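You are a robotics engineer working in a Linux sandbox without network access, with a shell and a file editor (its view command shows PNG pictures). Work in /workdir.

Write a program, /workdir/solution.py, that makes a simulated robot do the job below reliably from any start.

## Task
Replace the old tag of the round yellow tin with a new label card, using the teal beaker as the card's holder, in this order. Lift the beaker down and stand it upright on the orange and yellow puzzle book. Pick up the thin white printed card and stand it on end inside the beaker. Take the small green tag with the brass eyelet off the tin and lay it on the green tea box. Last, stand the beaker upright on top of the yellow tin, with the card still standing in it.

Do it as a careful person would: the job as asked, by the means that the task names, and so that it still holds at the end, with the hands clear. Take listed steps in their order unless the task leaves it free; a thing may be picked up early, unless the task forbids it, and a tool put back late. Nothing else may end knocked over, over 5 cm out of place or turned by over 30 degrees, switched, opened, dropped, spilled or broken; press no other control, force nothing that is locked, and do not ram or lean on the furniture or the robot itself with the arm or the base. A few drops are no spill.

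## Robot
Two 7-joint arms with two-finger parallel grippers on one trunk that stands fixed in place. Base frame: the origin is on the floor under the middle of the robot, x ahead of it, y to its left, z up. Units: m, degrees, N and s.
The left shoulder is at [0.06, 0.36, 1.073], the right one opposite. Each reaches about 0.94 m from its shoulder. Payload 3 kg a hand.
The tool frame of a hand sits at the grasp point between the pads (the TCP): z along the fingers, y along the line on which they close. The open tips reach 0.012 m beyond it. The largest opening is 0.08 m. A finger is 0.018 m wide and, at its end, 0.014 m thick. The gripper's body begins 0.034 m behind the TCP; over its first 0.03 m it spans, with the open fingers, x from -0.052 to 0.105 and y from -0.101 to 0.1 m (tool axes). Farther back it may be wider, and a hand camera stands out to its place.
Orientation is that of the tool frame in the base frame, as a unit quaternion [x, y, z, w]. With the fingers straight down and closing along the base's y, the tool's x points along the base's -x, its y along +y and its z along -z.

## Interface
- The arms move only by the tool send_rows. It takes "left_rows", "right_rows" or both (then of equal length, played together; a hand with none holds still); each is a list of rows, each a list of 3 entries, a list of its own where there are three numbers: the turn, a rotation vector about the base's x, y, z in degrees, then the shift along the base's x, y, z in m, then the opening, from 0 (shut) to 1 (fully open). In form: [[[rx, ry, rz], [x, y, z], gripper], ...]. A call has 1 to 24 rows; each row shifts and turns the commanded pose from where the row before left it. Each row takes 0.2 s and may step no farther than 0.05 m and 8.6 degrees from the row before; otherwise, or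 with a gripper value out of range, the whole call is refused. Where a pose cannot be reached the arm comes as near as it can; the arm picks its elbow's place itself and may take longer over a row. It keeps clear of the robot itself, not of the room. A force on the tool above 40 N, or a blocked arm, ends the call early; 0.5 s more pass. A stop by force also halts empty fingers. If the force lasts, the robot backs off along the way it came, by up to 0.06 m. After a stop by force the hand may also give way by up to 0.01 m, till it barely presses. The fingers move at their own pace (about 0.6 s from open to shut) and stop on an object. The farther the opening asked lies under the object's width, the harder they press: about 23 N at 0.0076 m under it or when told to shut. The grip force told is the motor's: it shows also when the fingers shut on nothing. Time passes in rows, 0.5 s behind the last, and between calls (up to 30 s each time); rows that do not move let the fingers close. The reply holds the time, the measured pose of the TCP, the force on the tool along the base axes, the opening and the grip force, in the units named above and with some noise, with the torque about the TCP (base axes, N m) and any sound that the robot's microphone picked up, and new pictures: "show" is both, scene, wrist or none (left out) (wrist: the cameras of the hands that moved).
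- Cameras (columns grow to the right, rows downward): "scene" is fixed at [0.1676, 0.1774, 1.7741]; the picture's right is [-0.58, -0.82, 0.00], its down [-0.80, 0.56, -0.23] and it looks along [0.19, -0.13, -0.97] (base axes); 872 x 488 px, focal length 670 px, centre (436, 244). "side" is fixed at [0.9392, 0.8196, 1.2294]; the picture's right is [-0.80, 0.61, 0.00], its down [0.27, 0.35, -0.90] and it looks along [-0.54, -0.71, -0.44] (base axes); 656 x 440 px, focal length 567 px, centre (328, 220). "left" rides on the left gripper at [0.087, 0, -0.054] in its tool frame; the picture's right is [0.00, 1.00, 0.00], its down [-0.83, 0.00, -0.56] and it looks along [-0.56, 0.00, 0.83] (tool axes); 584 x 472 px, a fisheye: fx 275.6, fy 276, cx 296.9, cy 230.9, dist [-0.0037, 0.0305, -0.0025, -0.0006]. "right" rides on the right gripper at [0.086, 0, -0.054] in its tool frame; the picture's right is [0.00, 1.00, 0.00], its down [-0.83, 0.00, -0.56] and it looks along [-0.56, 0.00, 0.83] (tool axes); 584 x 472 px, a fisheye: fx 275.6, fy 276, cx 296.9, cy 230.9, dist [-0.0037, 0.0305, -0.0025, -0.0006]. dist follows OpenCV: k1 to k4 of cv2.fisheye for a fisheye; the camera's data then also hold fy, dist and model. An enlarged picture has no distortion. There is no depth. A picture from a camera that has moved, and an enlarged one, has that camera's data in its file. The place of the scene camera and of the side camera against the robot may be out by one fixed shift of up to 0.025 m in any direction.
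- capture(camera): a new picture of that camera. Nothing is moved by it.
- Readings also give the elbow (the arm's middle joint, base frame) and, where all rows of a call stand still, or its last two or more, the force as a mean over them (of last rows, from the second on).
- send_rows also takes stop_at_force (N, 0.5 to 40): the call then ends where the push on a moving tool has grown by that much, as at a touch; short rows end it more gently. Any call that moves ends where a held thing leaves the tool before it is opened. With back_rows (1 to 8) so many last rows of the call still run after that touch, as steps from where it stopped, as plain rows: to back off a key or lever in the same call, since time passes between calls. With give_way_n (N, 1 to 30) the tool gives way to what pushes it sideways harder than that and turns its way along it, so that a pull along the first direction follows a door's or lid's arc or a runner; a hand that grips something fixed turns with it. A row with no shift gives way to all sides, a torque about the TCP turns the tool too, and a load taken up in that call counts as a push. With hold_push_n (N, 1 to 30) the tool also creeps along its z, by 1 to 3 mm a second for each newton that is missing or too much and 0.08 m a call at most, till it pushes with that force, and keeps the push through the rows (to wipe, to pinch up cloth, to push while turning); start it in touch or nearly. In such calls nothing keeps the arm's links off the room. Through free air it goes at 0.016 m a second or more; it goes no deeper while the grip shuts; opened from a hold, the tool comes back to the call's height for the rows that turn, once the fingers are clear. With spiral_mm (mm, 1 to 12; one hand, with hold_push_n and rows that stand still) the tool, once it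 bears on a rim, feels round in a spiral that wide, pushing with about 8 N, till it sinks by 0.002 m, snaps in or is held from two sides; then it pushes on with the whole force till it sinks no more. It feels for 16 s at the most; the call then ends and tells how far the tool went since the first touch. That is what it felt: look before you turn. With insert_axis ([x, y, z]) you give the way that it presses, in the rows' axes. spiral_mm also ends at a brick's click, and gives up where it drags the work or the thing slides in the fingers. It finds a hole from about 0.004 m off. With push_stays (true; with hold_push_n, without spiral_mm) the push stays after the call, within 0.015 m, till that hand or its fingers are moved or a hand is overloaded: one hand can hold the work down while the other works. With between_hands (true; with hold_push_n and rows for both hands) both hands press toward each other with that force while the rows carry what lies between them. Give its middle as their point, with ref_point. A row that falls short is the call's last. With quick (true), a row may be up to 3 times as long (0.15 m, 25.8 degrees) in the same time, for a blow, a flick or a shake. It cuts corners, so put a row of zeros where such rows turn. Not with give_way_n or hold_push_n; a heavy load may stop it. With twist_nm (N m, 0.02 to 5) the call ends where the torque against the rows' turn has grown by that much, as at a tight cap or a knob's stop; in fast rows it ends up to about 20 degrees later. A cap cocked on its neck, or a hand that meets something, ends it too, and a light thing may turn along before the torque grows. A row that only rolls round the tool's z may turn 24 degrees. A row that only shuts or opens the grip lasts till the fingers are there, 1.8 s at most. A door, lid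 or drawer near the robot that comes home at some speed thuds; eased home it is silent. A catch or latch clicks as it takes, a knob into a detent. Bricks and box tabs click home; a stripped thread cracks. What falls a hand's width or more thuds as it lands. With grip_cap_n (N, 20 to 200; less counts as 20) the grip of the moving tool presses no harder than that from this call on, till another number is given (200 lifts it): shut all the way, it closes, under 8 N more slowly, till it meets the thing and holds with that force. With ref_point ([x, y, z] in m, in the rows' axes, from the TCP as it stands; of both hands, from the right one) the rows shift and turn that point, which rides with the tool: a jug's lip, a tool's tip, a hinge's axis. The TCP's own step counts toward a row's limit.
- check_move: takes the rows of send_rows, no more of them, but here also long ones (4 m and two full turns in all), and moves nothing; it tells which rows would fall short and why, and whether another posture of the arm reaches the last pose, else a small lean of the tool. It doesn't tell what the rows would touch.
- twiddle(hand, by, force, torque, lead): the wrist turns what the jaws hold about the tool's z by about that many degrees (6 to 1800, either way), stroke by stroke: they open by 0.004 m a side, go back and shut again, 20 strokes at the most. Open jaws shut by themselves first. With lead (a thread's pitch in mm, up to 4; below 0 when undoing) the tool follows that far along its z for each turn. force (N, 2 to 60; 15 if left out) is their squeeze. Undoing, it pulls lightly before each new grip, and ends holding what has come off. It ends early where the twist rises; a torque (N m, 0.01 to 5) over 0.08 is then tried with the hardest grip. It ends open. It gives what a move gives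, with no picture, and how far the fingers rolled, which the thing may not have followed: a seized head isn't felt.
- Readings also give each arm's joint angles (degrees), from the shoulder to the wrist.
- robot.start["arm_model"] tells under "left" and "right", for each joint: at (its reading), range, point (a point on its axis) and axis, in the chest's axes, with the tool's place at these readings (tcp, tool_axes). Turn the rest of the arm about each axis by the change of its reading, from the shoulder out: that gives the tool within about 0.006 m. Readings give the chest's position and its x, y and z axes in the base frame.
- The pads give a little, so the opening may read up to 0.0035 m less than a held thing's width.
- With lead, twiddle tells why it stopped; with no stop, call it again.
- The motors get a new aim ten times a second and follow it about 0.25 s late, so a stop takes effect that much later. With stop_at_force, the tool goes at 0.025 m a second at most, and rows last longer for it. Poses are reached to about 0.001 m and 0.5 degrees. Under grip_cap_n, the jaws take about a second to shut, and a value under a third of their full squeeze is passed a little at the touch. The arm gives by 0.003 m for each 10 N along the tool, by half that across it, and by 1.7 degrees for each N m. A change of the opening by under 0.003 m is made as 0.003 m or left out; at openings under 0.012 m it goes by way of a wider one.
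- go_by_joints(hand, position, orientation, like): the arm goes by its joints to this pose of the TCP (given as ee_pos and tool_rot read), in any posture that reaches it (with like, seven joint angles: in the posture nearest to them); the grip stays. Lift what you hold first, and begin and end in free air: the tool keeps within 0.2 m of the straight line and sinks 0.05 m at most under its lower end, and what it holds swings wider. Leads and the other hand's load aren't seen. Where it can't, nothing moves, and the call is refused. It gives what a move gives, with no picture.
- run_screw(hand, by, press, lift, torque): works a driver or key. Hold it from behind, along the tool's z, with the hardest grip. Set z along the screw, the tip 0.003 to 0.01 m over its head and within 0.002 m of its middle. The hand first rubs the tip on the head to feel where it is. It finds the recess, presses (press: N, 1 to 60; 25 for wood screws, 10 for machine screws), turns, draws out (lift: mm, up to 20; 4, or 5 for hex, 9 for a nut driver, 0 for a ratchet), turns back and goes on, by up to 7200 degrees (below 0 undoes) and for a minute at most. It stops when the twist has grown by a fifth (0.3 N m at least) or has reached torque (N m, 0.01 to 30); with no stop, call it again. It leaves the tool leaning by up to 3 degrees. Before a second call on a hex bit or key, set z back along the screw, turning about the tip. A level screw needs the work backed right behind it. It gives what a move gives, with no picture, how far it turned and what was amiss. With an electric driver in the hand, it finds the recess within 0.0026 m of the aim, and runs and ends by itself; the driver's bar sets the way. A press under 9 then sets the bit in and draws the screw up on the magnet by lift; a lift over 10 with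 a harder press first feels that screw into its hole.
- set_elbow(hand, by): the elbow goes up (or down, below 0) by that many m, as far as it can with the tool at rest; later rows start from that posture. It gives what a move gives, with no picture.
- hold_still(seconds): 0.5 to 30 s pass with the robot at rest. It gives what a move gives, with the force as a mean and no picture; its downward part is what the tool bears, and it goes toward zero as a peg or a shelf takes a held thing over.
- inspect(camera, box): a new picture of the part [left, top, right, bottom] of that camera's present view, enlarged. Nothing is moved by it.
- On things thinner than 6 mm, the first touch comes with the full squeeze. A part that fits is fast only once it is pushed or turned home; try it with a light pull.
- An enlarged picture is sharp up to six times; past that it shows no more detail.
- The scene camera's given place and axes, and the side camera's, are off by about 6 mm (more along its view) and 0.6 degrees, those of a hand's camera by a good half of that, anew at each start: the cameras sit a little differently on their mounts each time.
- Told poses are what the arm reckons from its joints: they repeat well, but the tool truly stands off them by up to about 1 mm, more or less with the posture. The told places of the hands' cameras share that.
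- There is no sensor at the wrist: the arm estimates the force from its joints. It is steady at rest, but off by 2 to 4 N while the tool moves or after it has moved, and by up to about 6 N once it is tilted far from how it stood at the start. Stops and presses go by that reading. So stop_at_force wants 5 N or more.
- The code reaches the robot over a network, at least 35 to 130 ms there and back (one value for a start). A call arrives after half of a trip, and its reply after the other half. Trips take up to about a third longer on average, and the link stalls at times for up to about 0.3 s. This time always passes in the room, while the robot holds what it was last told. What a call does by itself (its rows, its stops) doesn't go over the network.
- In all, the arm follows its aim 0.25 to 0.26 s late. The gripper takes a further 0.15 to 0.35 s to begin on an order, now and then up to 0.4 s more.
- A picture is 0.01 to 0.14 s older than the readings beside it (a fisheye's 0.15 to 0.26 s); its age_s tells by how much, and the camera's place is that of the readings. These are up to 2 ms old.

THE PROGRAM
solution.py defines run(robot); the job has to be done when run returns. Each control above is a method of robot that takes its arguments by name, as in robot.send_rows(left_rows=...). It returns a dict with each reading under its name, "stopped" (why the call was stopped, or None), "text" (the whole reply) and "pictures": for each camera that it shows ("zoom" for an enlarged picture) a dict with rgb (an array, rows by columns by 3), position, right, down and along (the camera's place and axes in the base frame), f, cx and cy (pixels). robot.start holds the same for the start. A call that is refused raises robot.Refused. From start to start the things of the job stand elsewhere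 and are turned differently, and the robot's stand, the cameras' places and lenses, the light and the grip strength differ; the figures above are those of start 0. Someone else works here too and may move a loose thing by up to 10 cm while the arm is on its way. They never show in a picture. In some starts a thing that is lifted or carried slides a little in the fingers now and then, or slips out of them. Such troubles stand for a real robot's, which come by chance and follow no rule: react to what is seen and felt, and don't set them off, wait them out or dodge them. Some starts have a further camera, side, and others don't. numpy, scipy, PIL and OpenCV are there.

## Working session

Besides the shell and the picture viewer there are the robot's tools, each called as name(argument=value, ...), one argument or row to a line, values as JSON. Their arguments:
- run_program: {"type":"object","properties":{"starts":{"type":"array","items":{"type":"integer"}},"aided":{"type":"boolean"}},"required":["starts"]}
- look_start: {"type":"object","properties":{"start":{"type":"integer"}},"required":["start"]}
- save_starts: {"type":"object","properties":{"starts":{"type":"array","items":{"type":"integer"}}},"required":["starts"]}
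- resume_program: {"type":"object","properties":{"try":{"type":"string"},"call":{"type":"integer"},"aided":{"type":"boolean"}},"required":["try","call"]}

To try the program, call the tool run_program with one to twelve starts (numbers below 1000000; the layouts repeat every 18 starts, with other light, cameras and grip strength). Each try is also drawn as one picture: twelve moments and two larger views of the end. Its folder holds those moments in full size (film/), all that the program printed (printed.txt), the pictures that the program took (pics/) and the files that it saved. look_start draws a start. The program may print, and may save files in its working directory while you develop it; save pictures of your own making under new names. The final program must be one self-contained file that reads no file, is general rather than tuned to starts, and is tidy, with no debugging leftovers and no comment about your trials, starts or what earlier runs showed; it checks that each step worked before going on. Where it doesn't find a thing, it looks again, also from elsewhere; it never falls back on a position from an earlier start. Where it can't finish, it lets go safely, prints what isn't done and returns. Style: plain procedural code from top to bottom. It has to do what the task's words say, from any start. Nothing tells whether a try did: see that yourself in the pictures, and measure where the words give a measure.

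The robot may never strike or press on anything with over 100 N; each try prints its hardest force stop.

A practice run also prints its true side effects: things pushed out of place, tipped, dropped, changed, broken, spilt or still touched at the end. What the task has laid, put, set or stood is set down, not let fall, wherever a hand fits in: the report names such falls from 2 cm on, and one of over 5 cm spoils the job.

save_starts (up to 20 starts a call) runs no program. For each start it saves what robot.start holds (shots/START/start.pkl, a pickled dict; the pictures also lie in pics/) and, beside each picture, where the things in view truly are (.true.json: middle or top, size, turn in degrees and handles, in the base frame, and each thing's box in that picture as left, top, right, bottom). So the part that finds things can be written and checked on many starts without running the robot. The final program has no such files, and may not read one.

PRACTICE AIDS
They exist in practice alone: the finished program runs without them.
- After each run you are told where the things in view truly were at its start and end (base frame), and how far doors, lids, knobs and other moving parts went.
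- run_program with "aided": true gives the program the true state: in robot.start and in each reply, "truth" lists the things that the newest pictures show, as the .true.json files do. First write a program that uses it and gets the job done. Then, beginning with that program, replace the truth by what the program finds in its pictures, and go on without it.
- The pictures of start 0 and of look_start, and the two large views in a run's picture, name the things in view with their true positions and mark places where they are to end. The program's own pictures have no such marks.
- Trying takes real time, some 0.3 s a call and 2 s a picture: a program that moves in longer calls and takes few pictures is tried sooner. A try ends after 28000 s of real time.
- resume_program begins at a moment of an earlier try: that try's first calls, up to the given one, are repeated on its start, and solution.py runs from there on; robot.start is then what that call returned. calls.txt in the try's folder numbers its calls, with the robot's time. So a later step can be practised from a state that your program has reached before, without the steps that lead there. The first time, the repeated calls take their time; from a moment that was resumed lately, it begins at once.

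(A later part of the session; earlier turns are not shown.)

run_program(
  starts=[0,1,2,4,5,6,8,9,12,13,16,17],
  aided=true,
)

```text
start 0: the program ran to its end; ended at 128 s after 78 calls; force stops 0; side effects: none; picture: runs/007_start0/film.png
truly, at the start (base frame, m): picnic beaker middle [0.48, 0.445, 0.755], turned -90.0 degrees; puzzle book middle [0.373, -0.224, 0.634], turned -82.0 degrees; code card middle [0.53, 0.225, 0.76], turned -90.0 degrees; tarp tab with an open eyelet middle [0.745, 0.251, 0.687], turned -90.0 degrees; tea box middle [0.48, 0.445, 0.667], turned -90.0 degrees; mint tin middle [0.745, 0.251, 0.655], turned -90.0 degrees; fan rotor middle [0.821, -0.219, 0.996], turned to 0.0 degrees (shut 0.0, open 360.0); cordless fan middle [0.822, -0.214, 0.867], turned -98.0 degrees; speaker key middle [0.762, 0.034, 0.716], slid to -0.0 (shut 0.0, open 0.003)
truly, at the end (base frame, m): picnic beaker middle [0.746, 0.251, 0.73], turned -111.0 degrees; puzzle book middle [0.373, -0.224, 0.634], turned -82.0 degrees; code card middle [0.746, 0.251, 0.747], turned -22.0 degrees; tarp tab with an open eyelet middle [0.48, 0.445, 0.712], turned -90.0 degrees; tea box middle [0.48, 0.445, 0.667], turned -90.0 degrees; mint tin middle [0.745, 0.251, 0.655], turned -90.0 degrees; speaker key middle [0.762, 0.034, 0.716], slid to -0.0 (shut 0.0, open 0.003); candles box middle [0.53, 0.225, 0.695], turned -90.0 degrees; portable speaker middle [0.762, 0.034, 0.672], turned -98.0 degrees; low bamboo table middle [0.58, 0.145, 0.316], turned -90.0 degrees
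truly, parts that move: fan rotor turns from 0 (shut) to 360 (open) degrees: 0 at the start, 0 to 0 on the way, 0 at the end; speaker key slides from 0 (shut) to 3 (open) mm: -0 at the start, -0 to -0 on the way, -0 at the end; fan speed key slides from 0 (shut) to 3 (open) mm: -0 at the start, -0 to -0 on the way, -0 at the end

start 1: the program ran to its end; ended at 132 s after 78 calls; force stops 1, the hardest at 40 N; side effects: none; picture: runs/007_start1/film.png
truly, at the start (base frame, m): picnic beaker middle [0.48, 0.345, 0.755], turned -90.0 degrees; puzzle book middle [0.373, -0.324, 0.634], turned -82.0 degrees; code card middle [0.53, 0.125, 0.76], turned -90.0 degrees; tarp tab with an open eyelet middle [0.745, 0.151, 0.687], turned -90.0 degrees; tea box middle [0.48, 0.345, 0.667], turned -90.0 degrees; mint tin middle [0.745, 0.151, 0.655], turned -90.0 degrees; speaker key middle [0.762, -0.065, 0.716], slid to -0.0 (shut 0.0, open 0.003); fan rotor middle [0.821, -0.319, 0.996], turned to 0.0 degrees (shut 0.0, open 360.0); candles box middle [0.53, 0.125, 0.695], turned -90.0 degrees; cordless fan middle [0.822, -0.313, 0.867], turned -98.0 degrees; portable speaker middle [0.762, -0.065, 0.672], turned -98.0 degrees; snack packet middle [0.456, -0.155, 0.64], turned -65.0 degrees; low bamboo table middle [0.58, 0.045, 0.316], turned -90.0 degrees; fan speed key middle [0.764, -0.26, 0.667], slid to -0.0 (shut 0.0, open 0.003)
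truly, at the end (base frame, m): picnic beaker middle [0.745, 0.15, 0.73], turned -105.0 degrees; puzzle book middle [0.373, -0.324, 0.634], turned -82.0 degrees; code card middle [0.746, 0.15, 0.735], turned -12.0 degrees; tarp tab with an open eyelet middle [0.48, 0.346, 0.712], turned -90.0 degrees; tea box middle [0.48, 0.345, 0.667], turned -90.0 degrees; mint tin middle [0.745, 0.151, 0.655], turned -90.0 degrees; speaker key middle [0.762, -0.065, 0.716], slid to -0.0 (shut 0.0, open 0.003); candles box middle [0.53, 0.125, 0.695], turned -90.0 degrees; portable speaker middle [0.762, -0.065, 0.672], turned -98.0 degrees; low bamboo table middle [0.58, 0.045, 0.316], turned -90.0 degrees
truly, parts that move: speaker key slides from 0 (shut) to 3 (open) mm: -0 at the start, -0 to -0 on the way, -0 at the end; fan rotor turns from 0 (shut) to 360 (open) degrees: 0 at the start, 0 to 0 on the way, 0 at the end; fan speed key slides from 0 (shut) to 3 (open) mm: -0 at the start, -0 to -0 on the way, -0 at the end

start 2: the program ran to its end; ended at 137 s after 78 calls; force stops 1, the hardest at 40 N; side effects: none; picture: runs/007_start2/film.png
truly, at the start (base frame, m): picnic beaker middle [0.48, 0.345, 0.755], turned -90.0 degrees; puzzle book middle [0.373, -0.324, 0.634], turned -82.0 degrees; code card middle [0.53, 0.125, 0.76], turned -90.0 degrees; tarp tab with an open eyelet middle [0.745, 0.151, 0.687], turned -90.0 degrees; tea box middle [0.48, 0.345, 0.667], turned -90.0 degrees; mint tin middle [0.745, 0.151, 0.655], turned -90.0 degrees; fan rotor middle [0.821, -0.319, 0.996], turned to 0.0 degrees (shut 0.0, open 360.0); cordless fan middle [0.822, -0.314, 0.867], turned -98.0 degrees; speaker key middle [0.762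, -0.066, 0.716], slid to -0.0 (shut 0.0, open 0.003); candles box middle [0.53, 0.125, 0.695], turned -90.0 degrees
truly, at the end (base frame, m): picnic beaker middle [0.745, 0.151, 0.73], turned -105.0 degrees; puzzle book middle [0.373, -0.324, 0.634], turned -82.0 degrees; code card middle [0.744, 0.151, 0.735], turned -163.0 degrees; tarp tab with an open eyelet middle [0.479, 0.345, 0.712], turned -90.0 degrees; tea box middle [0.48, 0.345, 0.667], turned -90.0 degrees; mint tin middle [0.745, 0.151, 0.655], turned -90.0 degrees; speaker key middle [0.762, -0.066, 0.716], slid to -0.0 (shut 0.0, open 0.003); candles box middle [0.53, 0.125, 0.695], turned -90.0 degrees; portable speaker middle [0.762, -0.066, 0.672], turned -98.0 degrees; low bamboo table middle [0.58, 0.045, 0.316], turned -90.0 degrees
truly, parts that move: fan rotor turns from 0 (shut) to 360 (open) degrees: 0 at the start, 0 to 0 on the way, 0 at the end; speaker key slides from 0 (shut) to 3 (open) mm: -0 at the start, -0 to -0 on the way, -0 at the end; fan speed key slides from 0 (shut) to 3 (open) mm: -0 at the start, -0 to -0 on the way, -0 at the end

start 4: the program ran to its end; ended at 125 s after 78 calls; force stops 0; side effects: none; picture: runs/007_start4/film.png
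truly, at the start (base frame, m): picnic beaker middle [0.48, 0.345, 0.755], turned -90.0 degrees; puzzle book middle [0.373, -0.324, 0.634], turned -82.0 degrees; code card middle [0.53, 0.125, 0.76], turned -90.0 degrees; tarp tab with an open eyelet middle [0.745, 0.151, 0.687], turned -90.0 degrees; tea box middle [0.48, 0.345, 0.667], turned -90.0 degrees; mint tin middle [0.745, 0.151, 0.655], turned -90.0 degrees; candles box middle [0.53, 0.125, 0.695], turned -90.0 degrees; fan rotor middle [0.821, -0.319, 0.996], turned to 0.0 degrees (shut 0.0, open 360.0)
truly, at the end (base frame, m): picnic beaker middle [0.745, 0.151, 0.73], turned -105.0 degrees; puzzle book middle [0.373, -0.324, 0.634], turned -82.0 degrees; code card middle [0.745, 0.151, 0.735], turned -178.0 degrees; tarp tab with an open eyelet middle [0.479, 0.345, 0.712], turned -90.0 degrees; tea box middle [0.48, 0.345, 0.667], turned -90.0 degrees; mint tin middle [0.745, 0.151, 0.655], turned -90.0 degrees; speaker key middle [0.762, -0.065, 0.716], slid to -0.0 (shut 0.0, open 0.003); candles box middle [0.53, 0.125, 0.695], turned -90.0 degrees; portable speaker middle [0.762, -0.065, 0.672], turned -98.0 degrees; low bamboo table middle [0.58, 0.045, 0.316], turned -90.0 degrees
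truly, parts that move: fan rotor turns from 0 (shut) to 360 (open) degrees: 0 at the start, 0 to 0 on the way, 0 at the end; fan speed key slides from 0 (shut) to 3 (open) mm: -0 at the start, -0 to -0 on the way, -0 at the end; speaker key slides from 0 (shut) to 3 (open) mm: -0 at the start, -0 to -0 on the way, -0 at the end

start 5: the program ran to its end; ended at 125 s after 78 calls; force stops 0; side effects: tarp tab was dropped, not set down; picture: runs/007_start5/film.png
truly, at the start (base frame, m): picnic beaker middle [0.53, 0.395, 0.755], turned -90.0 degrees; puzzle book middle [0.423, -0.274, 0.634], turned -82.0 degrees; code card middle [0.58, 0.175, 0.76], turned -90.0 degrees; tarp tab with an open eyelet middle [0.795, 0.201, 0.687], turned -90.0 degrees; tea box middle [0.53, 0.395, 0.667], turned -90.0 degrees; mint tin middle [0.795, 0.201, 0.655], turned -90.0 degrees; card box middle [0.344, 0.093, 0.662], turned -115.0 degrees; snack packet middle [0.506, -0.105, 0.64], turned -65.0 degrees
truly, at the end (base frame, m): picnic beaker middle [0.795, 0.201, 0.73], turned -107.0 degrees; puzzle book middle [0.423, -0.274, 0.634], turned -82.0 degrees; code card middle [0.796, 0.203, 0.735], turned 63.0 degrees; tarp tab with an open eyelet middle [0.527, 0.406, 0.712], turned -93.0 degrees; tea box middle [0.53, 0.395, 0.667], turned -90.0 degrees; mint tin middle [0.795, 0.201, 0.655], turned -90.0 degrees; speaker key middle [0.812, -0.015, 0.716], slid to -0.0 (shut 0.0, open 0.003); candles box middle [0.58, 0.175, 0.695], turned -90.0 degrees; portable speaker middle [0.812, -0.015, 0.672], turned -98.0 degrees; low bamboo table middle [0.63, 0.095, 0.316], turned -90.0 degrees
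truly, parts that move: fan rotor turns from 0 (shut) to 360 (open) degrees: 0 at the start, 0 to 0 on the way, 0 at the end; fan speed key slides from 0 (shut) to 3 (open) mm: -0 at the start, -0 to -0 on the way, -0 at the end; speaker key slides from 0 (shut) to 3 (open) mm: -0 at the start, -0 to -0 on the way, -0 at the end

start 6: the program ran to its end; ended at 135 s after 78 calls; force stops 0; side effects: none; picture: runs/007_start6/film.png
truly, at the start (base frame, m): picnic beaker middle [0.48, 0.395, 0.755], turned -90.0 degrees; puzzle book middle [0.373, -0.274, 0.634], turned -82.0 degrees; code card middle [0.53, 0.175, 0.76], turned -90.0 degrees; tarp tab with an open eyelet middle [0.745, 0.201, 0.687], turned -90.0 degrees; tea box middle [0.48, 0.395, 0.667], turned -90.0 degrees; mint tin middle [0.745, 0.201, 0.655], turned -90.0 degrees; fan rotor middle [0.821, -0.269, 0.996], turned to 0.0 degrees (shut 0.0, open 360.0); speaker key middle [0.762, -0.015, 0.716], slid to -0.0 (shut 0.0, open 0.003); cordless fan middle [0.822, -0.263, 0.867], turned -98.0 degrees; candles box middle [0.53, 0.175, 0.695], turned -90.0 degrees; portable speaker middle [0.762, -0.015, 0.672], turned -98.0 degrees
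truly, at the end (base frame, m): picnic beaker middle [0.746, 0.201, 0.73], turned -108.0 degrees; puzzle book middle [0.373, -0.274, 0.634], turned -82.0 degrees; code card middle [0.746, 0.199, 0.735], turned -92.0 degrees; tarp tab with an open eyelet middle [0.48, 0.396, 0.712], turned -90.0 degrees; tea box middle [0.48, 0.395, 0.667], turned -90.0 degrees; mint tin middle [0.745, 0.201, 0.655], turned -90.0 degrees; speaker key middle [0.762, -0.015, 0.716], slid to -0.0 (shut 0.0, open 0.003); candles box middle [0.53, 0.175, 0.695], turned -90.0 degrees; portable speaker middle [0.762, -0.015, 0.672], turned -98.0 degrees; low bamboo table middle [0.58, 0.095, 0.316], turned -90.0 degrees
truly, parts that move: fan rotor turns from 0 (shut) to 360 (open) degrees: 0 at the start, 0 to 0 on the way, 0 at the end; speaker key slides from 0 (shut) to 3 (open) mm: -0 at the start, -0 to -0 on the way, -0 at the end; fan speed key slides from 0 (shut) to 3 (open) mm: -0 at the start, -0 to -0 on the way, -0 at the end

start 8: the program ran to its end; ended at 130 s after 78 calls; force stops 0; side effects: none; picture: runs/007_start8/film.png
truly, at the start (base frame, m): picnic beaker middle [0.53, 0.295, 0.755], turned -90.0 degrees; puzzle book middle [0.423, -0.374, 0.634], turned -82.0 degrees; code card middle [0.58, 0.075, 0.76], turned -90.0 degrees; tarp tab with an open eyelet middle [0.795, 0.101, 0.687], turned -90.0 degrees; tea box middle [0.53, 0.295, 0.667], turned -90.0 degrees; mint tin middle [0.795, 0.101, 0.655], turned -90.0 degrees; fan rotor middle [0.871, -0.369, 0.996], turned to 0.0 degrees (shut 0.0, open 360.0); cordless fan middle [0.872, -0.363, 0.867], turned -98.0 degrees; speaker key middle [0.812, -0.115, 0.716],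 slid to -0.0 (shut 0.0, open 0.003); snack packet middle [0.506, -0.205, 0.64], turned -65.0 degrees; candles box middle [0.58, 0.075, 0.695], turned -90.0 degrees; leather handbag middle [0.662, -0.392, 0.717], turned -140.0 degrees; portable speaker middle [0.812, -0.115, 0.672], turned -98.0 degrees
truly, at the end (base frame, m): picnic beaker middle [0.795, 0.101, 0.73], turned -101.0 degrees; puzzle book middle [0.423, -0.374, 0.634], turned -82.0 degrees; code card middle [0.795, 0.101, 0.746], turned 169.0 degrees; tarp tab with an open eyelet middle [0.53, 0.295, 0.712], turned -90.0 degrees; tea box middle [0.53, 0.295, 0.667], turned -90.0 degrees; mint tin middle [0.795, 0.101, 0.655], turned -90.0 degrees; speaker key middle [0.812, -0.115, 0.716], slid to -0.0 (shut 0.0, open 0.003); candles box middle [0.58, 0.075, 0.695], turned -90.0 degrees; portable speaker middle [0.812, -0.115, 0.672], turned -98.0 degrees; low bamboo table middle [0.63, -0.005, 0.316], turned -90.0 degrees
truly, parts that move: fan rotor turns from 0 (shut) to 360 (open) degrees: 0 at the start, 0 to 0 on the way, 0 at the end; speaker key slides from 0 (shut) to 3 (open) mm: -0 at the start, -0 to -0 on the way, -0 at the end; fan speed key slides from 0 (shut) to 3 (open) mm: -0 at the start, -0 to -0 on the way, -0 at the end

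start 9: the program ran to its end; ended at 125 s after 78 calls; force stops 0; side effects: none; picture: runs/007_start9/film.png
truly, at the start (base frame, m): picnic beaker middle [0.53, 0.395, 0.755], turned -90.0 degrees; puzzle book middle [0.423, -0.274, 0.634], turned -82.0 degrees; code card middle [0.58, 0.175, 0.76], turned -90.0 degrees; tarp tab with an open eyelet middle [0.795, 0.201, 0.687], turned -90.0 degrees; tea box middle [0.53, 0.395, 0.667], turned -90.0 degrees; mint tin middle [0.795, 0.201, 0.655], turned -90.0 degrees; fan rotor middle [0.871, -0.269, 0.996], turned to 0.0 degrees (shut 0.0, open 360.0); cordless fan middle [0.872, -0.263, 0.867], turned -98.0 degrees; speaker key middle [0.812, -0.015, 0.716], slid to -0.0 (shut 0.0, open 0.003); portable speaker middle [0.812, -0.015, 0.672], turned -98.0 degrees; candles box middle [0.58, 0.175, 0.695], turned -90.0 degrees; snack packet middle [0.506, -0.105, 0.64], turned -65.0 degrees
truly, at the end (base frame, m): picnic beaker middle [0.794, 0.2, 0.73], turned -114.0 degrees; puzzle book middle [0.423, -0.274, 0.634], turned -82.0 degrees; code card middle [0.794, 0.2, 0.747], turned 158.0 degrees; tarp tab with an open eyelet middle [0.531, 0.395, 0.712], turned -90.0 degrees; tea box middle [0.53, 0.395, 0.667], turned -90.0 degrees; mint tin middle [0.795, 0.201, 0.655], turned -90.0 degrees; speaker key middle [0.812, -0.015, 0.716], slid to -0.0 (shut 0.0, open 0.003); candles box middle [0.58, 0.175, 0.695], turned -90.0 degrees; portable speaker middle [0.812, -0.015, 0.672], turned -98.0 degrees; low bamboo table middle [0.63, 0.095, 0.316], turned -90.0 degrees
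truly, parts that move: fan rotor turns from 0 (shut) to 360 (open) degrees: 0 at the start, 0 to 0 on the way, 0 at the end; speaker key slides from 0 (shut) to 3 (open) mm: -0 at the start, -0 to -0 on the way, -0 at the end; fan speed key slides from 0 (shut) to 3 (open) mm: -0 at the start, -0 to -0 on the way, -0 at the end

start 12: the program ran to its end; ended at 128 s after 78 calls; force stops 0; side effects: none; picture: runs/007_start12/film.png
truly, at the start (base frame, m): picnic beaker middle [0.48, 0.345, 0.755], turned -90.0 degrees; puzzle book middle [0.373, -0.324, 0.634], turned -82.0 degrees; code card middle [0.53, 0.125, 0.76], turned -90.0 degrees; tarp tab with an open eyelet middle [0.745, 0.151, 0.687], turned -90.0 degrees; tea box middle [0.48, 0.345, 0.667], turned -90.0 degrees; mint tin middle [0.745, 0.151, 0.655], turned -90.0 degrees
truly, at the end (base frame, m): picnic beaker middle [0.744, 0.152, 0.73], turned -105.0 degrees; puzzle book middle [0.373, -0.324, 0.634], turned -82.0 degrees; code card middle [0.744, 0.152, 0.735], turned 133.0 degrees; tarp tab with an open eyelet middle [0.479, 0.344, 0.712], turned -93.0 degrees; tea box middle [0.48, 0.345, 0.667], turned -90.0 degrees; mint tin middle [0.745, 0.151, 0.655], turned -90.0 degrees; speaker key middle [0.762, -0.065, 0.716], slid to -0.0 (shut 0.0, open 0.003); candles box middle [0.53, 0.125, 0.695], turned -90.0 degrees; portable speaker middle [0.762, -0.065, 0.672], turned -98.0 degrees; low bamboo table middle [0.58, 0.045, 0.316], turned -90.0 degrees
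truly, parts that move: fan rotor turns from 0 (shut) to 360 (open) degrees: 0 at the start, 0 to 0 on the way, 0 at the end; fan speed key slides from 0 (shut) to 3 (open) mm: -0 at the start, -0 to -0 on the way, -0 at the end; speaker key slides from 0 (shut) to 3 (open) mm: -0 at the start, -0 to -0 on the way, -0 at the end

start 13: the program ran to its end; ended at 133 s after 78 calls; force stops 0; side effects: none; picture: runs/007_start13/film.png
truly, at the start (base frame, m): picnic beaker middle [0.48, 0.395, 0.755], turned -90.0 degrees; puzzle book middle [0.373, -0.274, 0.634], turned -82.0 degrees; code card middle [0.53, 0.175, 0.76], turned -90.0 degrees; tarp tab with an open eyelet middle [0.745, 0.201, 0.687], turned -90.0 degrees; tea box middle [0.48, 0.395, 0.667], turned -90.0 degrees; mint tin middle [0.745, 0.201, 0.655], turned -90.0 degrees; snack packet middle [0.456, -0.105, 0.64], turned -65.0 degrees; card box middle [0.294, 0.093, 0.662], turned -115.0 degrees
truly, at the end (base frame, m): picnic beaker middle [0.744, 0.2, 0.73], turned -108.0 degrees; puzzle book middle [0.373, -0.274, 0.634], turned -82.0 degrees; code card middle [0.745, 0.198, 0.735], turned -65.0 degrees; tarp tab with an open eyelet middle [0.48, 0.395, 0.712], turned -90.0 degrees; tea box middle [0.48, 0.395, 0.667], turned -90.0 degrees; mint tin middle [0.745, 0.201, 0.655], turned -90.0 degrees; speaker key middle [0.762, -0.015, 0.716], slid to -0.0 (shut 0.0, open 0.003); candles box middle [0.53, 0.175, 0.695], turned -90.0 degrees; portable speaker middle [0.762, -0.015, 0.672], turned -98.0 degrees; low bamboo table middle [0.58, 0.095, 0.316], turned -90.0 degrees
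truly, parts that move: fan rotor turns from 0 (shut) to 360 (open) degrees: 0 at the start, 0 to 0 on the way, 0 at the end; fan speed key slides from 0 (shut) to 3 (open) mm: -0 at the start, -0 to -0 on the way, -0 at the end; speaker key slides from 0 (shut) to 3 (open) mm: -0 at the start, -0 to -0 on the way, -0 at the end

start 16: the program ran to its end; ended at 121 s after 78 calls; force stops 0; side effects: none; picture: runs/007_start16/film.png
truly, at the start (base frame, m): picnic beaker middle [0.53, 0.295, 0.755], turned -90.0 degrees; puzzle book middle [0.423, -0.374, 0.634], turned -82.0 degrees; code card middle [0.58, 0.075, 0.76], turned -90.0 degrees; tarp tab with an open eyelet middle [0.795, 0.101, 0.687], turned -90.0 degrees; tea box middle [0.53, 0.295, 0.667], turned -90.0 degrees; mint tin middle [0.795, 0.101, 0.655], turned -90.0 degrees; candles box middle [0.58, 0.075, 0.695], turned -90.0 degrees
truly, at the end (base frame, m): picnic beaker middle [0.795, 0.102, 0.73], turned -101.0 degrees; puzzle book middle [0.423, -0.374, 0.634], turned -82.0 degrees; code card middle [0.794, 0.101, 0.735], turned -119.0 degrees; tarp tab with an open eyelet middle [0.53, 0.296, 0.712], turned -90.0 degrees; tea box middle [0.53, 0.295, 0.667], turned -90.0 degrees; mint tin middle [0.795, 0.101, 0.655], turned -90.0 degrees; speaker key middle [0.812, -0.116, 0.716], slid to -0.0 (shut 0.0, open 0.003); candles box middle [0.58, 0.075, 0.695], turned -90.0 degrees; portable speaker middle [0.812, -0.116, 0.672], turned -98.0 degrees; low bamboo table middle [0.63, -0.005, 0.316], turned -90.0 degrees
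truly, parts that move: fan rotor turns from 0 (shut) to 360 (open) degrees: 0 at the start, 0 to 0 on the way, 0 at the end; fan speed key slides from 0 (shut) to 3 (open) mm: -0 at the start, -0 to -0 on the way, -0 at the end; speaker key slides from 0 (shut) to 3 (open) mm: -0 at the start, -0 to -0 on the way, -0 at the end

start 17: the program ran to its end; ended at 132 s after 78 calls; force stops 1, the hardest at 40 N; side effects: none; picture: runs/007_start17/film.png
truly, at the start (base frame, m): picnic beaker middle [0.48, 0.345, 0.755], turned -90.0 degrees; puzzle book middle [0.373, -0.324, 0.634], turned -82.0 degrees; code card middle [0.53, 0.125, 0.76], turned -90.0 degrees; tarp tab with an open eyelet middle [0.745, 0.151, 0.687], turned -90.0 degrees; tea box middle [0.48, 0.345, 0.667], turned -90.0 degrees; mint tin middle [0.745, 0.151, 0.655], turned -90.0 degrees; snack packet middle [0.456, -0.155, 0.64], turned -65.0 degrees; candles box middle [0.53, 0.125, 0.695], turned -90.0 degrees; speaker key middle [0.762, -0.066, 0.716], slid to -0.0 (shut 0.0, open 0.003); fan rotor middle [0.821, -0.319, 0.996], turned to 0.0 degrees (shut 0.0, open 360.0); card box middle [0.294, 0.043, 0.662], turned -115.0 degrees; cordless fan middle [0.822, -0.314, 0.867], turned -98.0 degrees; leather handbag middle [0.612, -0.343, 0.717], turned -140.0 degrees; portable speaker middle [0.762, -0.066, 0.672], turned -98.0 degrees
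truly, at the end (base frame, m): picnic beaker middle [0.746, 0.15, 0.73], turned -105.0 degrees; puzzle book middle [0.373, -0.324, 0.634], turned -82.0 degrees; code card middle [0.746, 0.151, 0.735], turned 81.0 degrees; tarp tab with an open eyelet middle [0.48, 0.346, 0.712], turned -90.0 degrees; tea box middle [0.48, 0.345, 0.667], turned -90.0 degrees; mint tin middle [0.745, 0.151, 0.655], turned -90.0 degrees; speaker key middle [0.762, -0.066, 0.716], slid to -0.0 (shut 0.0, open 0.003); candles box middle [0.53, 0.125, 0.695], turned -90.0 degrees; portable speaker middle [0.762, -0.066, 0.672], turned -98.0 degrees; low bamboo table middle [0.58, 0.045, 0.316], turned -90.0 degrees
truly, parts that move: speaker key slides from 0 (shut) to 3 (open) mm: -0 at the start, -0 to -0 on the way, -0 at the end; fan rotor turns from 0 (shut) to 360 (open) degrees: 0 at the start, 0 to 0 on the way, 0 at the end; fan speed key slides from 0 (shut) to 3 (open) mm: -0 at the start, -0 to -0 on the way, -0 at the end
```

```bash
cd /workdir; ls; ls dev; cat dev/base.py dev/quiet.py; for s in 1 2 17; do echo == $s; grep -n -B3 -A2 STOP runs/007_start$s/log.txt | head -60; done
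```

```text
dev
lst.py
mont.py
pics
runs
shots
solution.py
start0
v
aid1.py
aid2.py
aid3.py
aid4.py
base.py
quiet.py
import numpy as np, time, pickle
from scipy.spatial.transform import Rotation as Rot
DOWN = np.array([[-1.,0,0],[0,1,0],[0,0,-1]])
S = {}
def upd(r):
    S.update({k:v for k,v in r.items() if k not in('pictures',)})
    return r
def pose(h):
    return np.array(S[h+'_ee_pos']), Rot.from_quat(S[h+'_tool_rot']).as_matrix()
def tool(yaw, tilt=0, roll=0):
    return Rot.from_euler('z',yaw,degrees=True).as_matrix() @ Rot.from_euler('y',-tilt,degrees=True).as_matrix() @ DOWN @ Rot.from_euler('z',roll,degrees=True).as_matrix()
GRIP={'left':1.0,'right':1.0}
def rows_to(h,p,R,step=0.04,ang=8.0):
    p0,R0=pose(h)
    if R is None: R=R0
    rv=Rot.from_matrix(R@R0.T).as_rotvec(degrees=True); d=np.array(p)-p0
    n=max(1,int(np.ceil(max(np.linalg.norm(d)/step,np.linalg.norm(rv)/ang))))
    return [[(rv/n).tolist(),(d/n).tolist(),GRIP[h]]]*n
def move(robot,h,p,R=None,step=0.04,ang=8.0,**kw):
    rows=rows_to(h,p,R,step,ang)
    while rows:
        r=upd(robot.send_rows(**{h+'_rows':rows[:24]},**kw)); rows=rows[24:]
        if r['stopped']: print('STOP',r['stopped']); break
    p1,R1=pose(h)
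    print('move',h,np.round(p,4),'err mm',np.round((p1-p)*1000,1),'ang',None if R is None else round(np.degrees(Rot.from_matrix(R@R1.T).magnitude()),2),'q',S[h+'_joint angles'],'F',S[h+'_wrist_force'],'t',S['time_s'])
    return r
def grip(robot,h,g,**kw):
    GRIP[h]=g
    r=upd(robot.send_rows(**{h+'_rows':[[[0,0,0],[0,0,0],g]]},**kw))
    print('grip',h,g,S[h+'_opening'],S[h+'_grip_force'],S[h+'_wrist_force'],r['stopped'])
    return r
T={}
def truth(r):
    for t in r.get('truth',[]) or []:
        T[t['name']]=t
    return T
_LOG=open('log.txt','w')
def print(*a):
    _LOG.write(' '.join(str(x) for x in a)+'\n'); _LOG.flush()
== 1
10-move left [0.48  0.345 0.87 ] err mm [-0.3  0.9  0.6] ang 0.24 q [1.4, 1.7, -1.7, 164.0, -9.0, -5.9, 6.5] F [0.4, 1.7, -0.4] t 22.5
11-move left [ 0.373 -0.324  0.87 ] err mm [ 0.5 -0.2  0.1] ang 0.3 q [80.6, 43.7, -17.0, 92.9, 23.6, 26.5, -14.9] F [1.4, 0.5, -0.8] t 26.6
12-move left [ 0.373 -0.324  0.746] err mm [-0.6 -1.1  0.4] ang 0.48 q [77.6, 58.4, -12.6, 86.5, 26.9, 17.3, -16.7] F [0.1, 1.0, 0.6] t 28.8
13:STOP stopped in row 9 (left hand): the force on the tool changed by as much as was asked; the commanded pose now lies on the row's line, as far along as the tool got
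14-move left [ 0.373 -0.324  0.713] err mm [1.  0.1 7.7] ang 0.19 q [75.9, 61.6, -10.7, 84.3, 26.8, 16.1, -17.8] F [0.6, 1.5, 0.4] t 31.3
15-grip left 1.0 0.0798 0.1 [0.4, 1.1, -0.2] None
--
44-move left [0.745  0.151  0.8075] err mm [0.3 0.  0.1] ang 0.15 q [45.8, 54.2, -35.2, 88.3, 40.9, 44.3, -22.2] F [-0.3, 1.1, 0.5] t 95.1
45-move left [0.48   0.345  0.8075] err mm [-0.1  0.4 -0.2] ang 0.1 q [47.5, 18.0, -36.0, 150.8, 52.6, 13.6, -54.9] F [1.3, 0.2, 0.6] t 98.2
46-move left [0.48   0.345  0.7375] err mm [-0.5 -0.6 -0.3] ang 0.17 q [34.2, 31.1, -19.7, 142.2, 78.5, 10.1, -77.1] F [1.1, 0.1, 0.4] t 100.8
47:STOP stopped in row 6 (left hand): the force on the tool passed its limit at 40 N (the readings are from after the stop); the commanded pose is now the measured one
48-move left [0.48   0.345  0.7145] err mm [-0.2  0.6  7.5] ang 0.08 q [32.2, 33.9, -17.6, 140.1, 82.7, 9.6, -81.1] F [-0.5, 0.0, 3.5] t 102.6
49-grip left 0.5 0.0403 0.0 [-0.1, 0.0, 0.5] None
--
56-move left [ 0.373 -0.324  0.87 ] err mm [ 0.   0.4 -0.2] ang 0.26 q [74.6, 42.5, -10.1, 93.8, 14.3, 24.7, -9.3] F [1.1, 0.0, -1.3] t 120.6
57-move left [0.745 0.151 0.87 ] err mm [-1.1  0.3 -0.2] ang 0.34 q [37.0, 38.9, -20.5, 102.8, 28.2, 22.3, -18.4] F [0.5, 0.2, 0.3] t 124.5
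58-move left [0.745 0.151 0.792] err mm [ 0.1 -0.1 -0.5] ang 0.21 q [32.1, 47.7, -14.3, 99.5, 31.3, 15.7, -21.4] F [1.3, -0.7, -0.6] t 126.5
59:STOP stopped in row 9 (left hand): the force on the tool changed by as much as was asked; the commanded pose now lies on the row's line, as far along as the tool got
60-move left [0.745 0.151 0.759] err mm [ 0.2 -0.9  7.5] ang 0.21 q [30.9, 50.8, -12.8, 97.8, 31.6, 14.0, -21.8] F [1.5, 1.1, 1.3] t 129.0
61-grip left 1.0 0.0802 0.0 [1.9, 1.4, 0.7] None
== 2
10-move left [0.48  0.345 0.87 ] err mm [ 0.   0.6 -0.4] ang 0.08 q [3.8, 1.9, -2.9, 163.9, -4.3, -5.8, 3.2] F [1.9, 2.4, -2.4] t 24.5
11-move left [ 0.373 -0.324  0.87 ] err mm [-0.5 -0.6  0. ] ang 0.19 q [81.1, 43.8, -17.4, 93.0, 24.1, 26.1, -14.8] F [-0.8, 0.2, -1.1] t 28.7
12-move left [ 0.373 -0.324  0.746] err mm [ 0.7 -0.4  0.9] ang 0.24 q [76.7, 58.1, -11.7, 86.5, 25.3, 17.5, -16.1] F [1.3, 0.9, -2.0] t 31.0
13:STOP stopped in row 8 (left hand): the force on the tool changed by as much as was asked; the commanded pose now lies on the row's line, as far along as the tool got
14-move left [ 0.373 -0.324  0.713] err mm [-0.2 -0.7  8. ] ang 0.38 q [76.0, 61.6, -10.9, 84.2, 25.2, 16.3, -15.9] F [1.3, 2.7, 3.0] t 33.5
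15-grip left 1.0 0.0798 0.0 [0.2, 3.6, 2.0] None
--
44-move left [0.745  0.151  0.8075] err mm [-0.3  0.3 -0.4] ang 0.12 q [47.5, 55.1, -37.3, 88.4, 43.1, 45.1, -23.3] F [1.1, 1.3, 1.0] t 99.9
45-move left [0.48   0.345  0.8075] err mm [ 0.3 -0.8 -0.4] ang 0.12 q [50.9, 18.9, -39.1, 150.4, 55.0, 14.9, -56.5] F [-0.1, 2.1, -0.9] t 102.4
46-move left [0.48   0.345  0.7375] err mm [ 0.1 -0.1  0.4] ang 0.61 q [38.2, 31.8, -23.5, 142.1, 79.8, 12.2, -76.8] F [1.5, 1.3, 0.3] t 104.5
47:STOP stopped in row 6 (left hand): the force on the tool passed its limit at 40 N (the readings are from after the stop); the commanded pose is now the measured one
48-move left [0.48   0.345  0.7145] err mm [-0.6 -0.6  7.4] ang 0.1 q [36.1, 34.7, -21.1, 139.9, 84.2, 11.7, -81.4] F [-1.8, 2.3, 6.0] t 106.5
49-grip left 0.5 0.0405 0.0 [0.2, 1.7, 0.5] None
--
56-move left [ 0.373 -0.324  0.87 ] err mm [-0.9  0.2 -0.6] ang 0.14 q [78.1, 43.0, -13.9, 93.6, 19.4, 25.4, -12.1] F [-1.3, 2.1, -1.2] t 124.4
57-move left [0.745 0.151 0.87 ] err mm [ 0.4  0.5 -0.6] ang 0.28 q [39.4, 39.9, -23.3, 102.1, 32.4, 23.4, -21.4] F [0.4, 2.7, -0.6] t 128.4
58-move left [0.745 0.151 0.792] err mm [-0.2 -0.6  0.1] ang 0.21 q [35.8, 48.6, -18.1, 98.8, 37.6, 17.1, -25.4] F [0.4, 2.9, 1.7] t 130.4
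59:STOP stopped in row 9 (left hand): the force on the tool changed by as much as was asked; the commanded pose now lies on the row's line, as far along as the tool got
60-move left [0.745 0.151 0.759] err mm [0.5 0.4 8.5] ang 0.16 q [34.3, 51.5, -16.3, 97.2, 38.0, 15.4, -26.0] F [-1.8, 1.6, 1.3] t 133.0
61-grip left 1.0 0.08 0.0 [-1.8, 1.6, 1.4] None
== 17
10-move left [0.48  0.345 0.87 ] err mm [-0.2 -0.1 -0.1] ang 0.08 q [6.3, 1.7, -4.9, 164.0, -2.9, -5.9, 2.4] F [1.1, 0.3, -0.5] t 22.0
11-move left [ 0.373 -0.324  0.87 ] err mm [-0.1  1.1 -0.8] ang 0.2 q [80.7, 43.6, -17.0, 93.4, 23.4, 26.0, -14.7] F [-1.5, 0.6, -2.3] t 26.1
12-move left [ 0.373 -0.324  0.746] err mm [ 0.  -0.6  0.3] ang 0.1 q [77.2, 58.3, -12.2, 86.4, 27.2, 17.5, -17.6] F [-0.5, -1.3, -0.6] t 28.4
13:STOP stopped in row 9 (left hand): the force on the tool changed by as much as was asked; the commanded pose now lies on the row's line, as far along as the tool got
14-move left [ 0.373 -0.324  0.713] err mm [-0.2 -0.1  8.2] ang 0.14 q [76.2, 61.5, -11.0, 84.3, 27.0, 16.3, -17.6] F [-0.1, -1.1, 0.4] t 30.9
15-grip left 1.0 0.0798 0.1 [0.1, -1.3, -0.1] None
--
44-move left [0.745  0.151  0.8075] err mm [0.2 0.9 0.1] ang 0.21 q [46.0, 54.2, -35.4, 88.6, 40.9, 44.0, -22.2] F [0.4, -1.6, 0.9] t 95.9
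45-move left [0.48   0.345  0.8075] err mm [ 0.6 -0.5 -0.2] ang 0.44 q [50.7, 18.9, -38.8, 150.5, 53.8, 14.4, -55.2] F [0.0, -0.6, -1.4] t 99.0
46-move left [0.48   0.345  0.7375] err mm [-0.4 -1.   0.2] ang 0.1 q [36.4, 31.4, -21.7, 142.2, 78.8, 11.3, -76.7] F [-0.5, -1.7, -2.0] t 101.7
47:STOP stopped in row 6 (left hand): the force on the tool changed by as much as was asked; the commanded pose now lies on the row's line, as far along as the tool got
48-move left [0.48   0.345  0.7145] err mm [-0.3  0.7  7.5] ang 0.1 q [34.1, 34.3, -19.5, 140.0, 83.1, 10.7, -80.9] F [1.1, -1.2, 2.9] t 103.7
49-grip left 0.5 0.0347 0.1 [0.2, -1.3, -0.9] stopped in row 1 (left hand): the force on the tool passed its limit at 40 N (the readings are from after the stop); the commanded pose is now the measured one
--
56-move left [ 0.373 -0.324  0.87 ] err mm [-0.1  1.   0.1] ang 0.31 q [77.2, 42.8, -13.0, 93.6, 17.5, 25.5, -10.8] F [0.3, 0.1, -2.5] t 120.4
57-move left [0.745 0.151 0.87 ] err mm [ 0.7 -1.4  0.8] ang 0.6 q [38.1, 39.4, -21.8, 101.9, 30.8, 23.5, -20.8] F [1.5, -1.0, -0.5] t 124.2
58-move left [0.745 0.151 0.792] err mm [-0.3 -0.3 -0.5] ang 0.08 q [34.9, 48.3, -17.2, 99.1, 35.7, 16.8, -24.3] F [-0.5, -1.8, -2.3] t 126.2
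59:STOP stopped in row 9 (left hand): the force on the tool changed by as much as was asked; the commanded pose now lies on the row's line, as far along as the tool got
60-move left [0.745 0.151 0.759] err mm [ 0.6 -0.5  7.4] ang 0.16 q [33.3, 51.4, -15.2, 97.2, 36.2, 15.0, -24.9] F [0.3, -1.0, -1.1] t 128.8
61-grip left 1.0 0.08 0.1 [0.3, -1.1, -0.7] None
```

```bash
cd /workdir; cat dev/aid4.py; cat mont.py; ls runs/007_start0
```

```text
SH={'left':np.array([0.06,0.36,1.073]),'right':np.array([0.06,-0.36,1.073])}
def az(h,p): return np.degrees(np.arctan2(p[1]-SH[h][1],p[0]-SH[h][0]))
N={'picnic beaker':'beaker','code card':'card','tarp tab with an open eyelet':'tag','mint tin':'tin','tea box':'tea','puzzle book':'book','candles box':'candles'}
LAST={}
_upd=upd
def upd(r):
    _upd(r); truth(r)
    for n,t in T.items():
        if 'yaw' not in t: continue
        c=np.array(t['centre'])
        if n in LAST and np.linalg.norm(c-LAST[n])>0.0015:
            rel=[np.round((c-np.array(S[h+'_ee_pos']))*1000).astype(int).tolist() for h in('left','right') if np.linalg.norm(c-np.array(S[h+'_ee_pos']))<0.2]
            if 0: print('      ~',N.get(n,n),t['centre'],t['yaw'],t['tilt'],'rel',rel, 'open',S['left_opening'],S['right_opening'])
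        if n not in LAST or np.linalg.norm(c-LAST[n])>0.0015: LAST[n]=c
    if 'sound' in r['text'] or 'heard' in r['text']: print('SOUND',[l for l in r['text'].split('\n') if 'sound' in l or 'heard' in l])
    return r
def C(n): return np.array(T[n]['centre'])
UP=np.array([0,0,1.])

DATA=[]
def keep(r,label):
    for c,p in r['pictures'].items():
        if c in('left','right'):
            DATA.append(dict(label=label,hand=c,pic=p,pos=r[c+'_ee_pos'],quat=r[c+'_tool_rot'],opening=r[c+'_opening'],truth={k:dict(v) for k,v in T.items()}))
Z=lambda h:[[[0,0,0],[0,0,0],GRIP[h]]]
def both(robot,pl,Rl,pr,Rr,label):
    a=rows_to('left',pl,Rl); b=rows_to('right',pr,Rr); n=max(len(a),len(b))+1
    a=a+Z('left')*(n-len(a)); b=b+Z('right')*(n-len(b))
    r=upd(robot.send_rows(left_rows=a,right_rows=b,show='wrist' if label else 'none')); print(label,r['stopped'],S['left_ee_pos'],S['right_ee_pos']); keep(r,label)
def look(robot,h,p,R,label):
    move(robot,h,p,R); r=upd(robot.send_rows(**{h+'_rows':Z(h)},show='wrist')); keep(r,label)
def carry_beaker(robot,dstf,tilt,depth,lab):
    h='left'; b=C('picnic beaker'); g=b+UP*(0.05-depth); R=tool(az(h,b),tilt)
    look(robot,h,g+UP*0.15,R,lab+'hover')
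    look(robot,h,g+UP*0.05,R,lab+'near')
    move(robot,h,g,R,step=0.02)
    grip(robot,h,0.0)
    up=g.copy(); up[2]=0.87
    move(robot,h,up,R)
    d=dstf()+UP*(0.1-depth)
    up=d.copy(); up[2]=0.87; R=tool(az(h,d),tilt)
    look(robot,h,up,R,lab+'held')
    if S[h+'_opening']<0.05: raise Exception('lost')
    move(robot,h,d+UP*0.025,R)
    r=move(robot,h,d-UP*0.008,R,step=0.004,stop_at_force=8)
    grip(robot,h,1.0)
    look(robot,h,pose(h)[0]+UP*0.15,None,lab+'after')
def run(robot):
    try: job(robot)
    finally: pickle.dump(DATA,open('data.pkl','wb'))
def job(robot):
    upd(robot.start); keep(robot.start,'start')
    both(robot,[0.35,0.5,1.2],DOWN,[0.35,-0.05,1.2],DOWN,'A')
    both(robot,[0.65,0.45,1.2],tool(0,-15),[0.65,-0.05,1.2],tool(0,-15),'B')
    both(robot,[0.65,0.1,1.2],tool(0,-15),[0.6,-0.45,1.2],tool(0,-15),'C')
    both(robot,[0.35,0.15,1.2],DOWN,[0.3,-0.45,1.2],DOWN,'D')
    move(robot,'right',[0.25,-0.65,1.15],DOWN)
    carry_beaker(robot,lambda:C('puzzle book')+[0,0.0,0.004],20,0.017,'b1')
    move(robot,'left',[0.4,0.5,1.1],DOWN)
    h='right'; c=C('code card'); c[2]=0.7604
    H=Rot.from_euler('x',90,degrees=True).as_matrix()@DOWN
    move(robot,h,[0.45,-0.2,1.05],DOWN)
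    look(robot,h,c+[0.03,0,0.15],DOWN,'cardtop')
    GRIP[h]=0.25
    g=c+[0,-0.0425-0.004,0]
    move(robot,h,g+[0,-0.03,0.17],H)
    look(robot,h,g+[0,-0.03,0.09],H,'cardhigh')
    look(robot,h,g+[0,-0.03,0.035],H,'cardlow')
    move(robot,h,g+[0,-0.03,0],H)
    move(robot,h,g,H,step=0.01)
    grip(robot,h,0.0)
    move(robot,h,g+[0,0,0.003],H); move(robot,h,g+[0,-0.018,0.003],H); move(robot,h,g+[0,-0.018,0.0005],H)
    grip(robot,h,0.25)
    move(robot,h,g,H,step=0.01); grip(robot,h,0.0)
    move(robot,h,g+[0,0,0.12],H)
    b=C('picnic beaker'); rim=b+UP*0.05
    a=az('left',b); u=np.array([np.cos(np.radians(a)),np.sin(np.radians(a)),0]); R=tool(a+90,0)
    look(robot,h,rim+UP*0.1,R,'cardheld')
    look(robot,'left',rim-u*0.27+UP*0.17,tool(a,25),'helper')
    b=C('picnic beaker')
    move(robot,h,rim+UP*(0.07-0.074),R,step=0.02)
    grip(robot,h,0.1)
    look(robot,h,pose(h)[0]+UP*0.15,None,'cardafter')
    look(robot,'left',pose('left')[0],None,'helperafter')
    move(robot,'right',[0.25,-0.65,1.15],DOWN)
    h='left'; t=C('tarp tab with an open eyelet'); g=t.copy(); g[2]=0.6975; R=tool(az(h,g),6)
    GRIP[h]=0.5
    look(robot,h,g+UP*0.15,R,'taghover')
    look(robot,h,g+UP*0.04,R,'tagnear')
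    move(robot,h,g,R,step=0.02)
    grip(robot,h,0.0)
    move(robot,h,g+UP*0.11,R)
    d=C('tea box'); d[2]=g[2]+0.025
    look(robot,h,d+UP*0.085,R,'tagheld')
    move(robot,h,d+UP*0.015,R)
    move(robot,h,d-UP*0.008,R,step=0.004,stop_at_force=8)
    grip(robot,h,0.5)
    GRIP[h]=1
    look(robot,h,d+UP*0.15,R,'tagafter')
    b=C('picnic beaker')
    move(robot,h,b+UP*0.2,tool(az(h,b),20))
    carry_beaker(robot,lambda:C('mint tin')+[0,0,0.025],20,0.013,'b2')
import sys,cv2,numpy as np
out=sys.argv[1]; cols=int(sys.argv[2]); sc=float(sys.argv[3]); fs=sys.argv[4:]
ims=[cv2.imread(f) for f in fs]
h=max(i.shape[0] for i in ims); w=max(i.shape[1] for i in ims)
rows=(len(ims)+cols-1)//cols
M=np.zeros((rows*h,cols*w,3),np.uint8)
for k,i in enumerate(ims):
    i=i.copy(); cv2.putText(i,fs[k][-32:],(5,18),0,0.55,(0,255,255),2)
    M[k//cols*h:k//cols*h+i.shape[0],k%cols*w:k%cols*w+i.shape[1]]=i
cv2.imwrite(out,cv2.resize(M,None,fx=sc,fy=sc,interpolation=cv2.INTER_AREA))
calls.txt
data.pkl
film
film.png
log.txt
pics
printed.txt
solution.py
```

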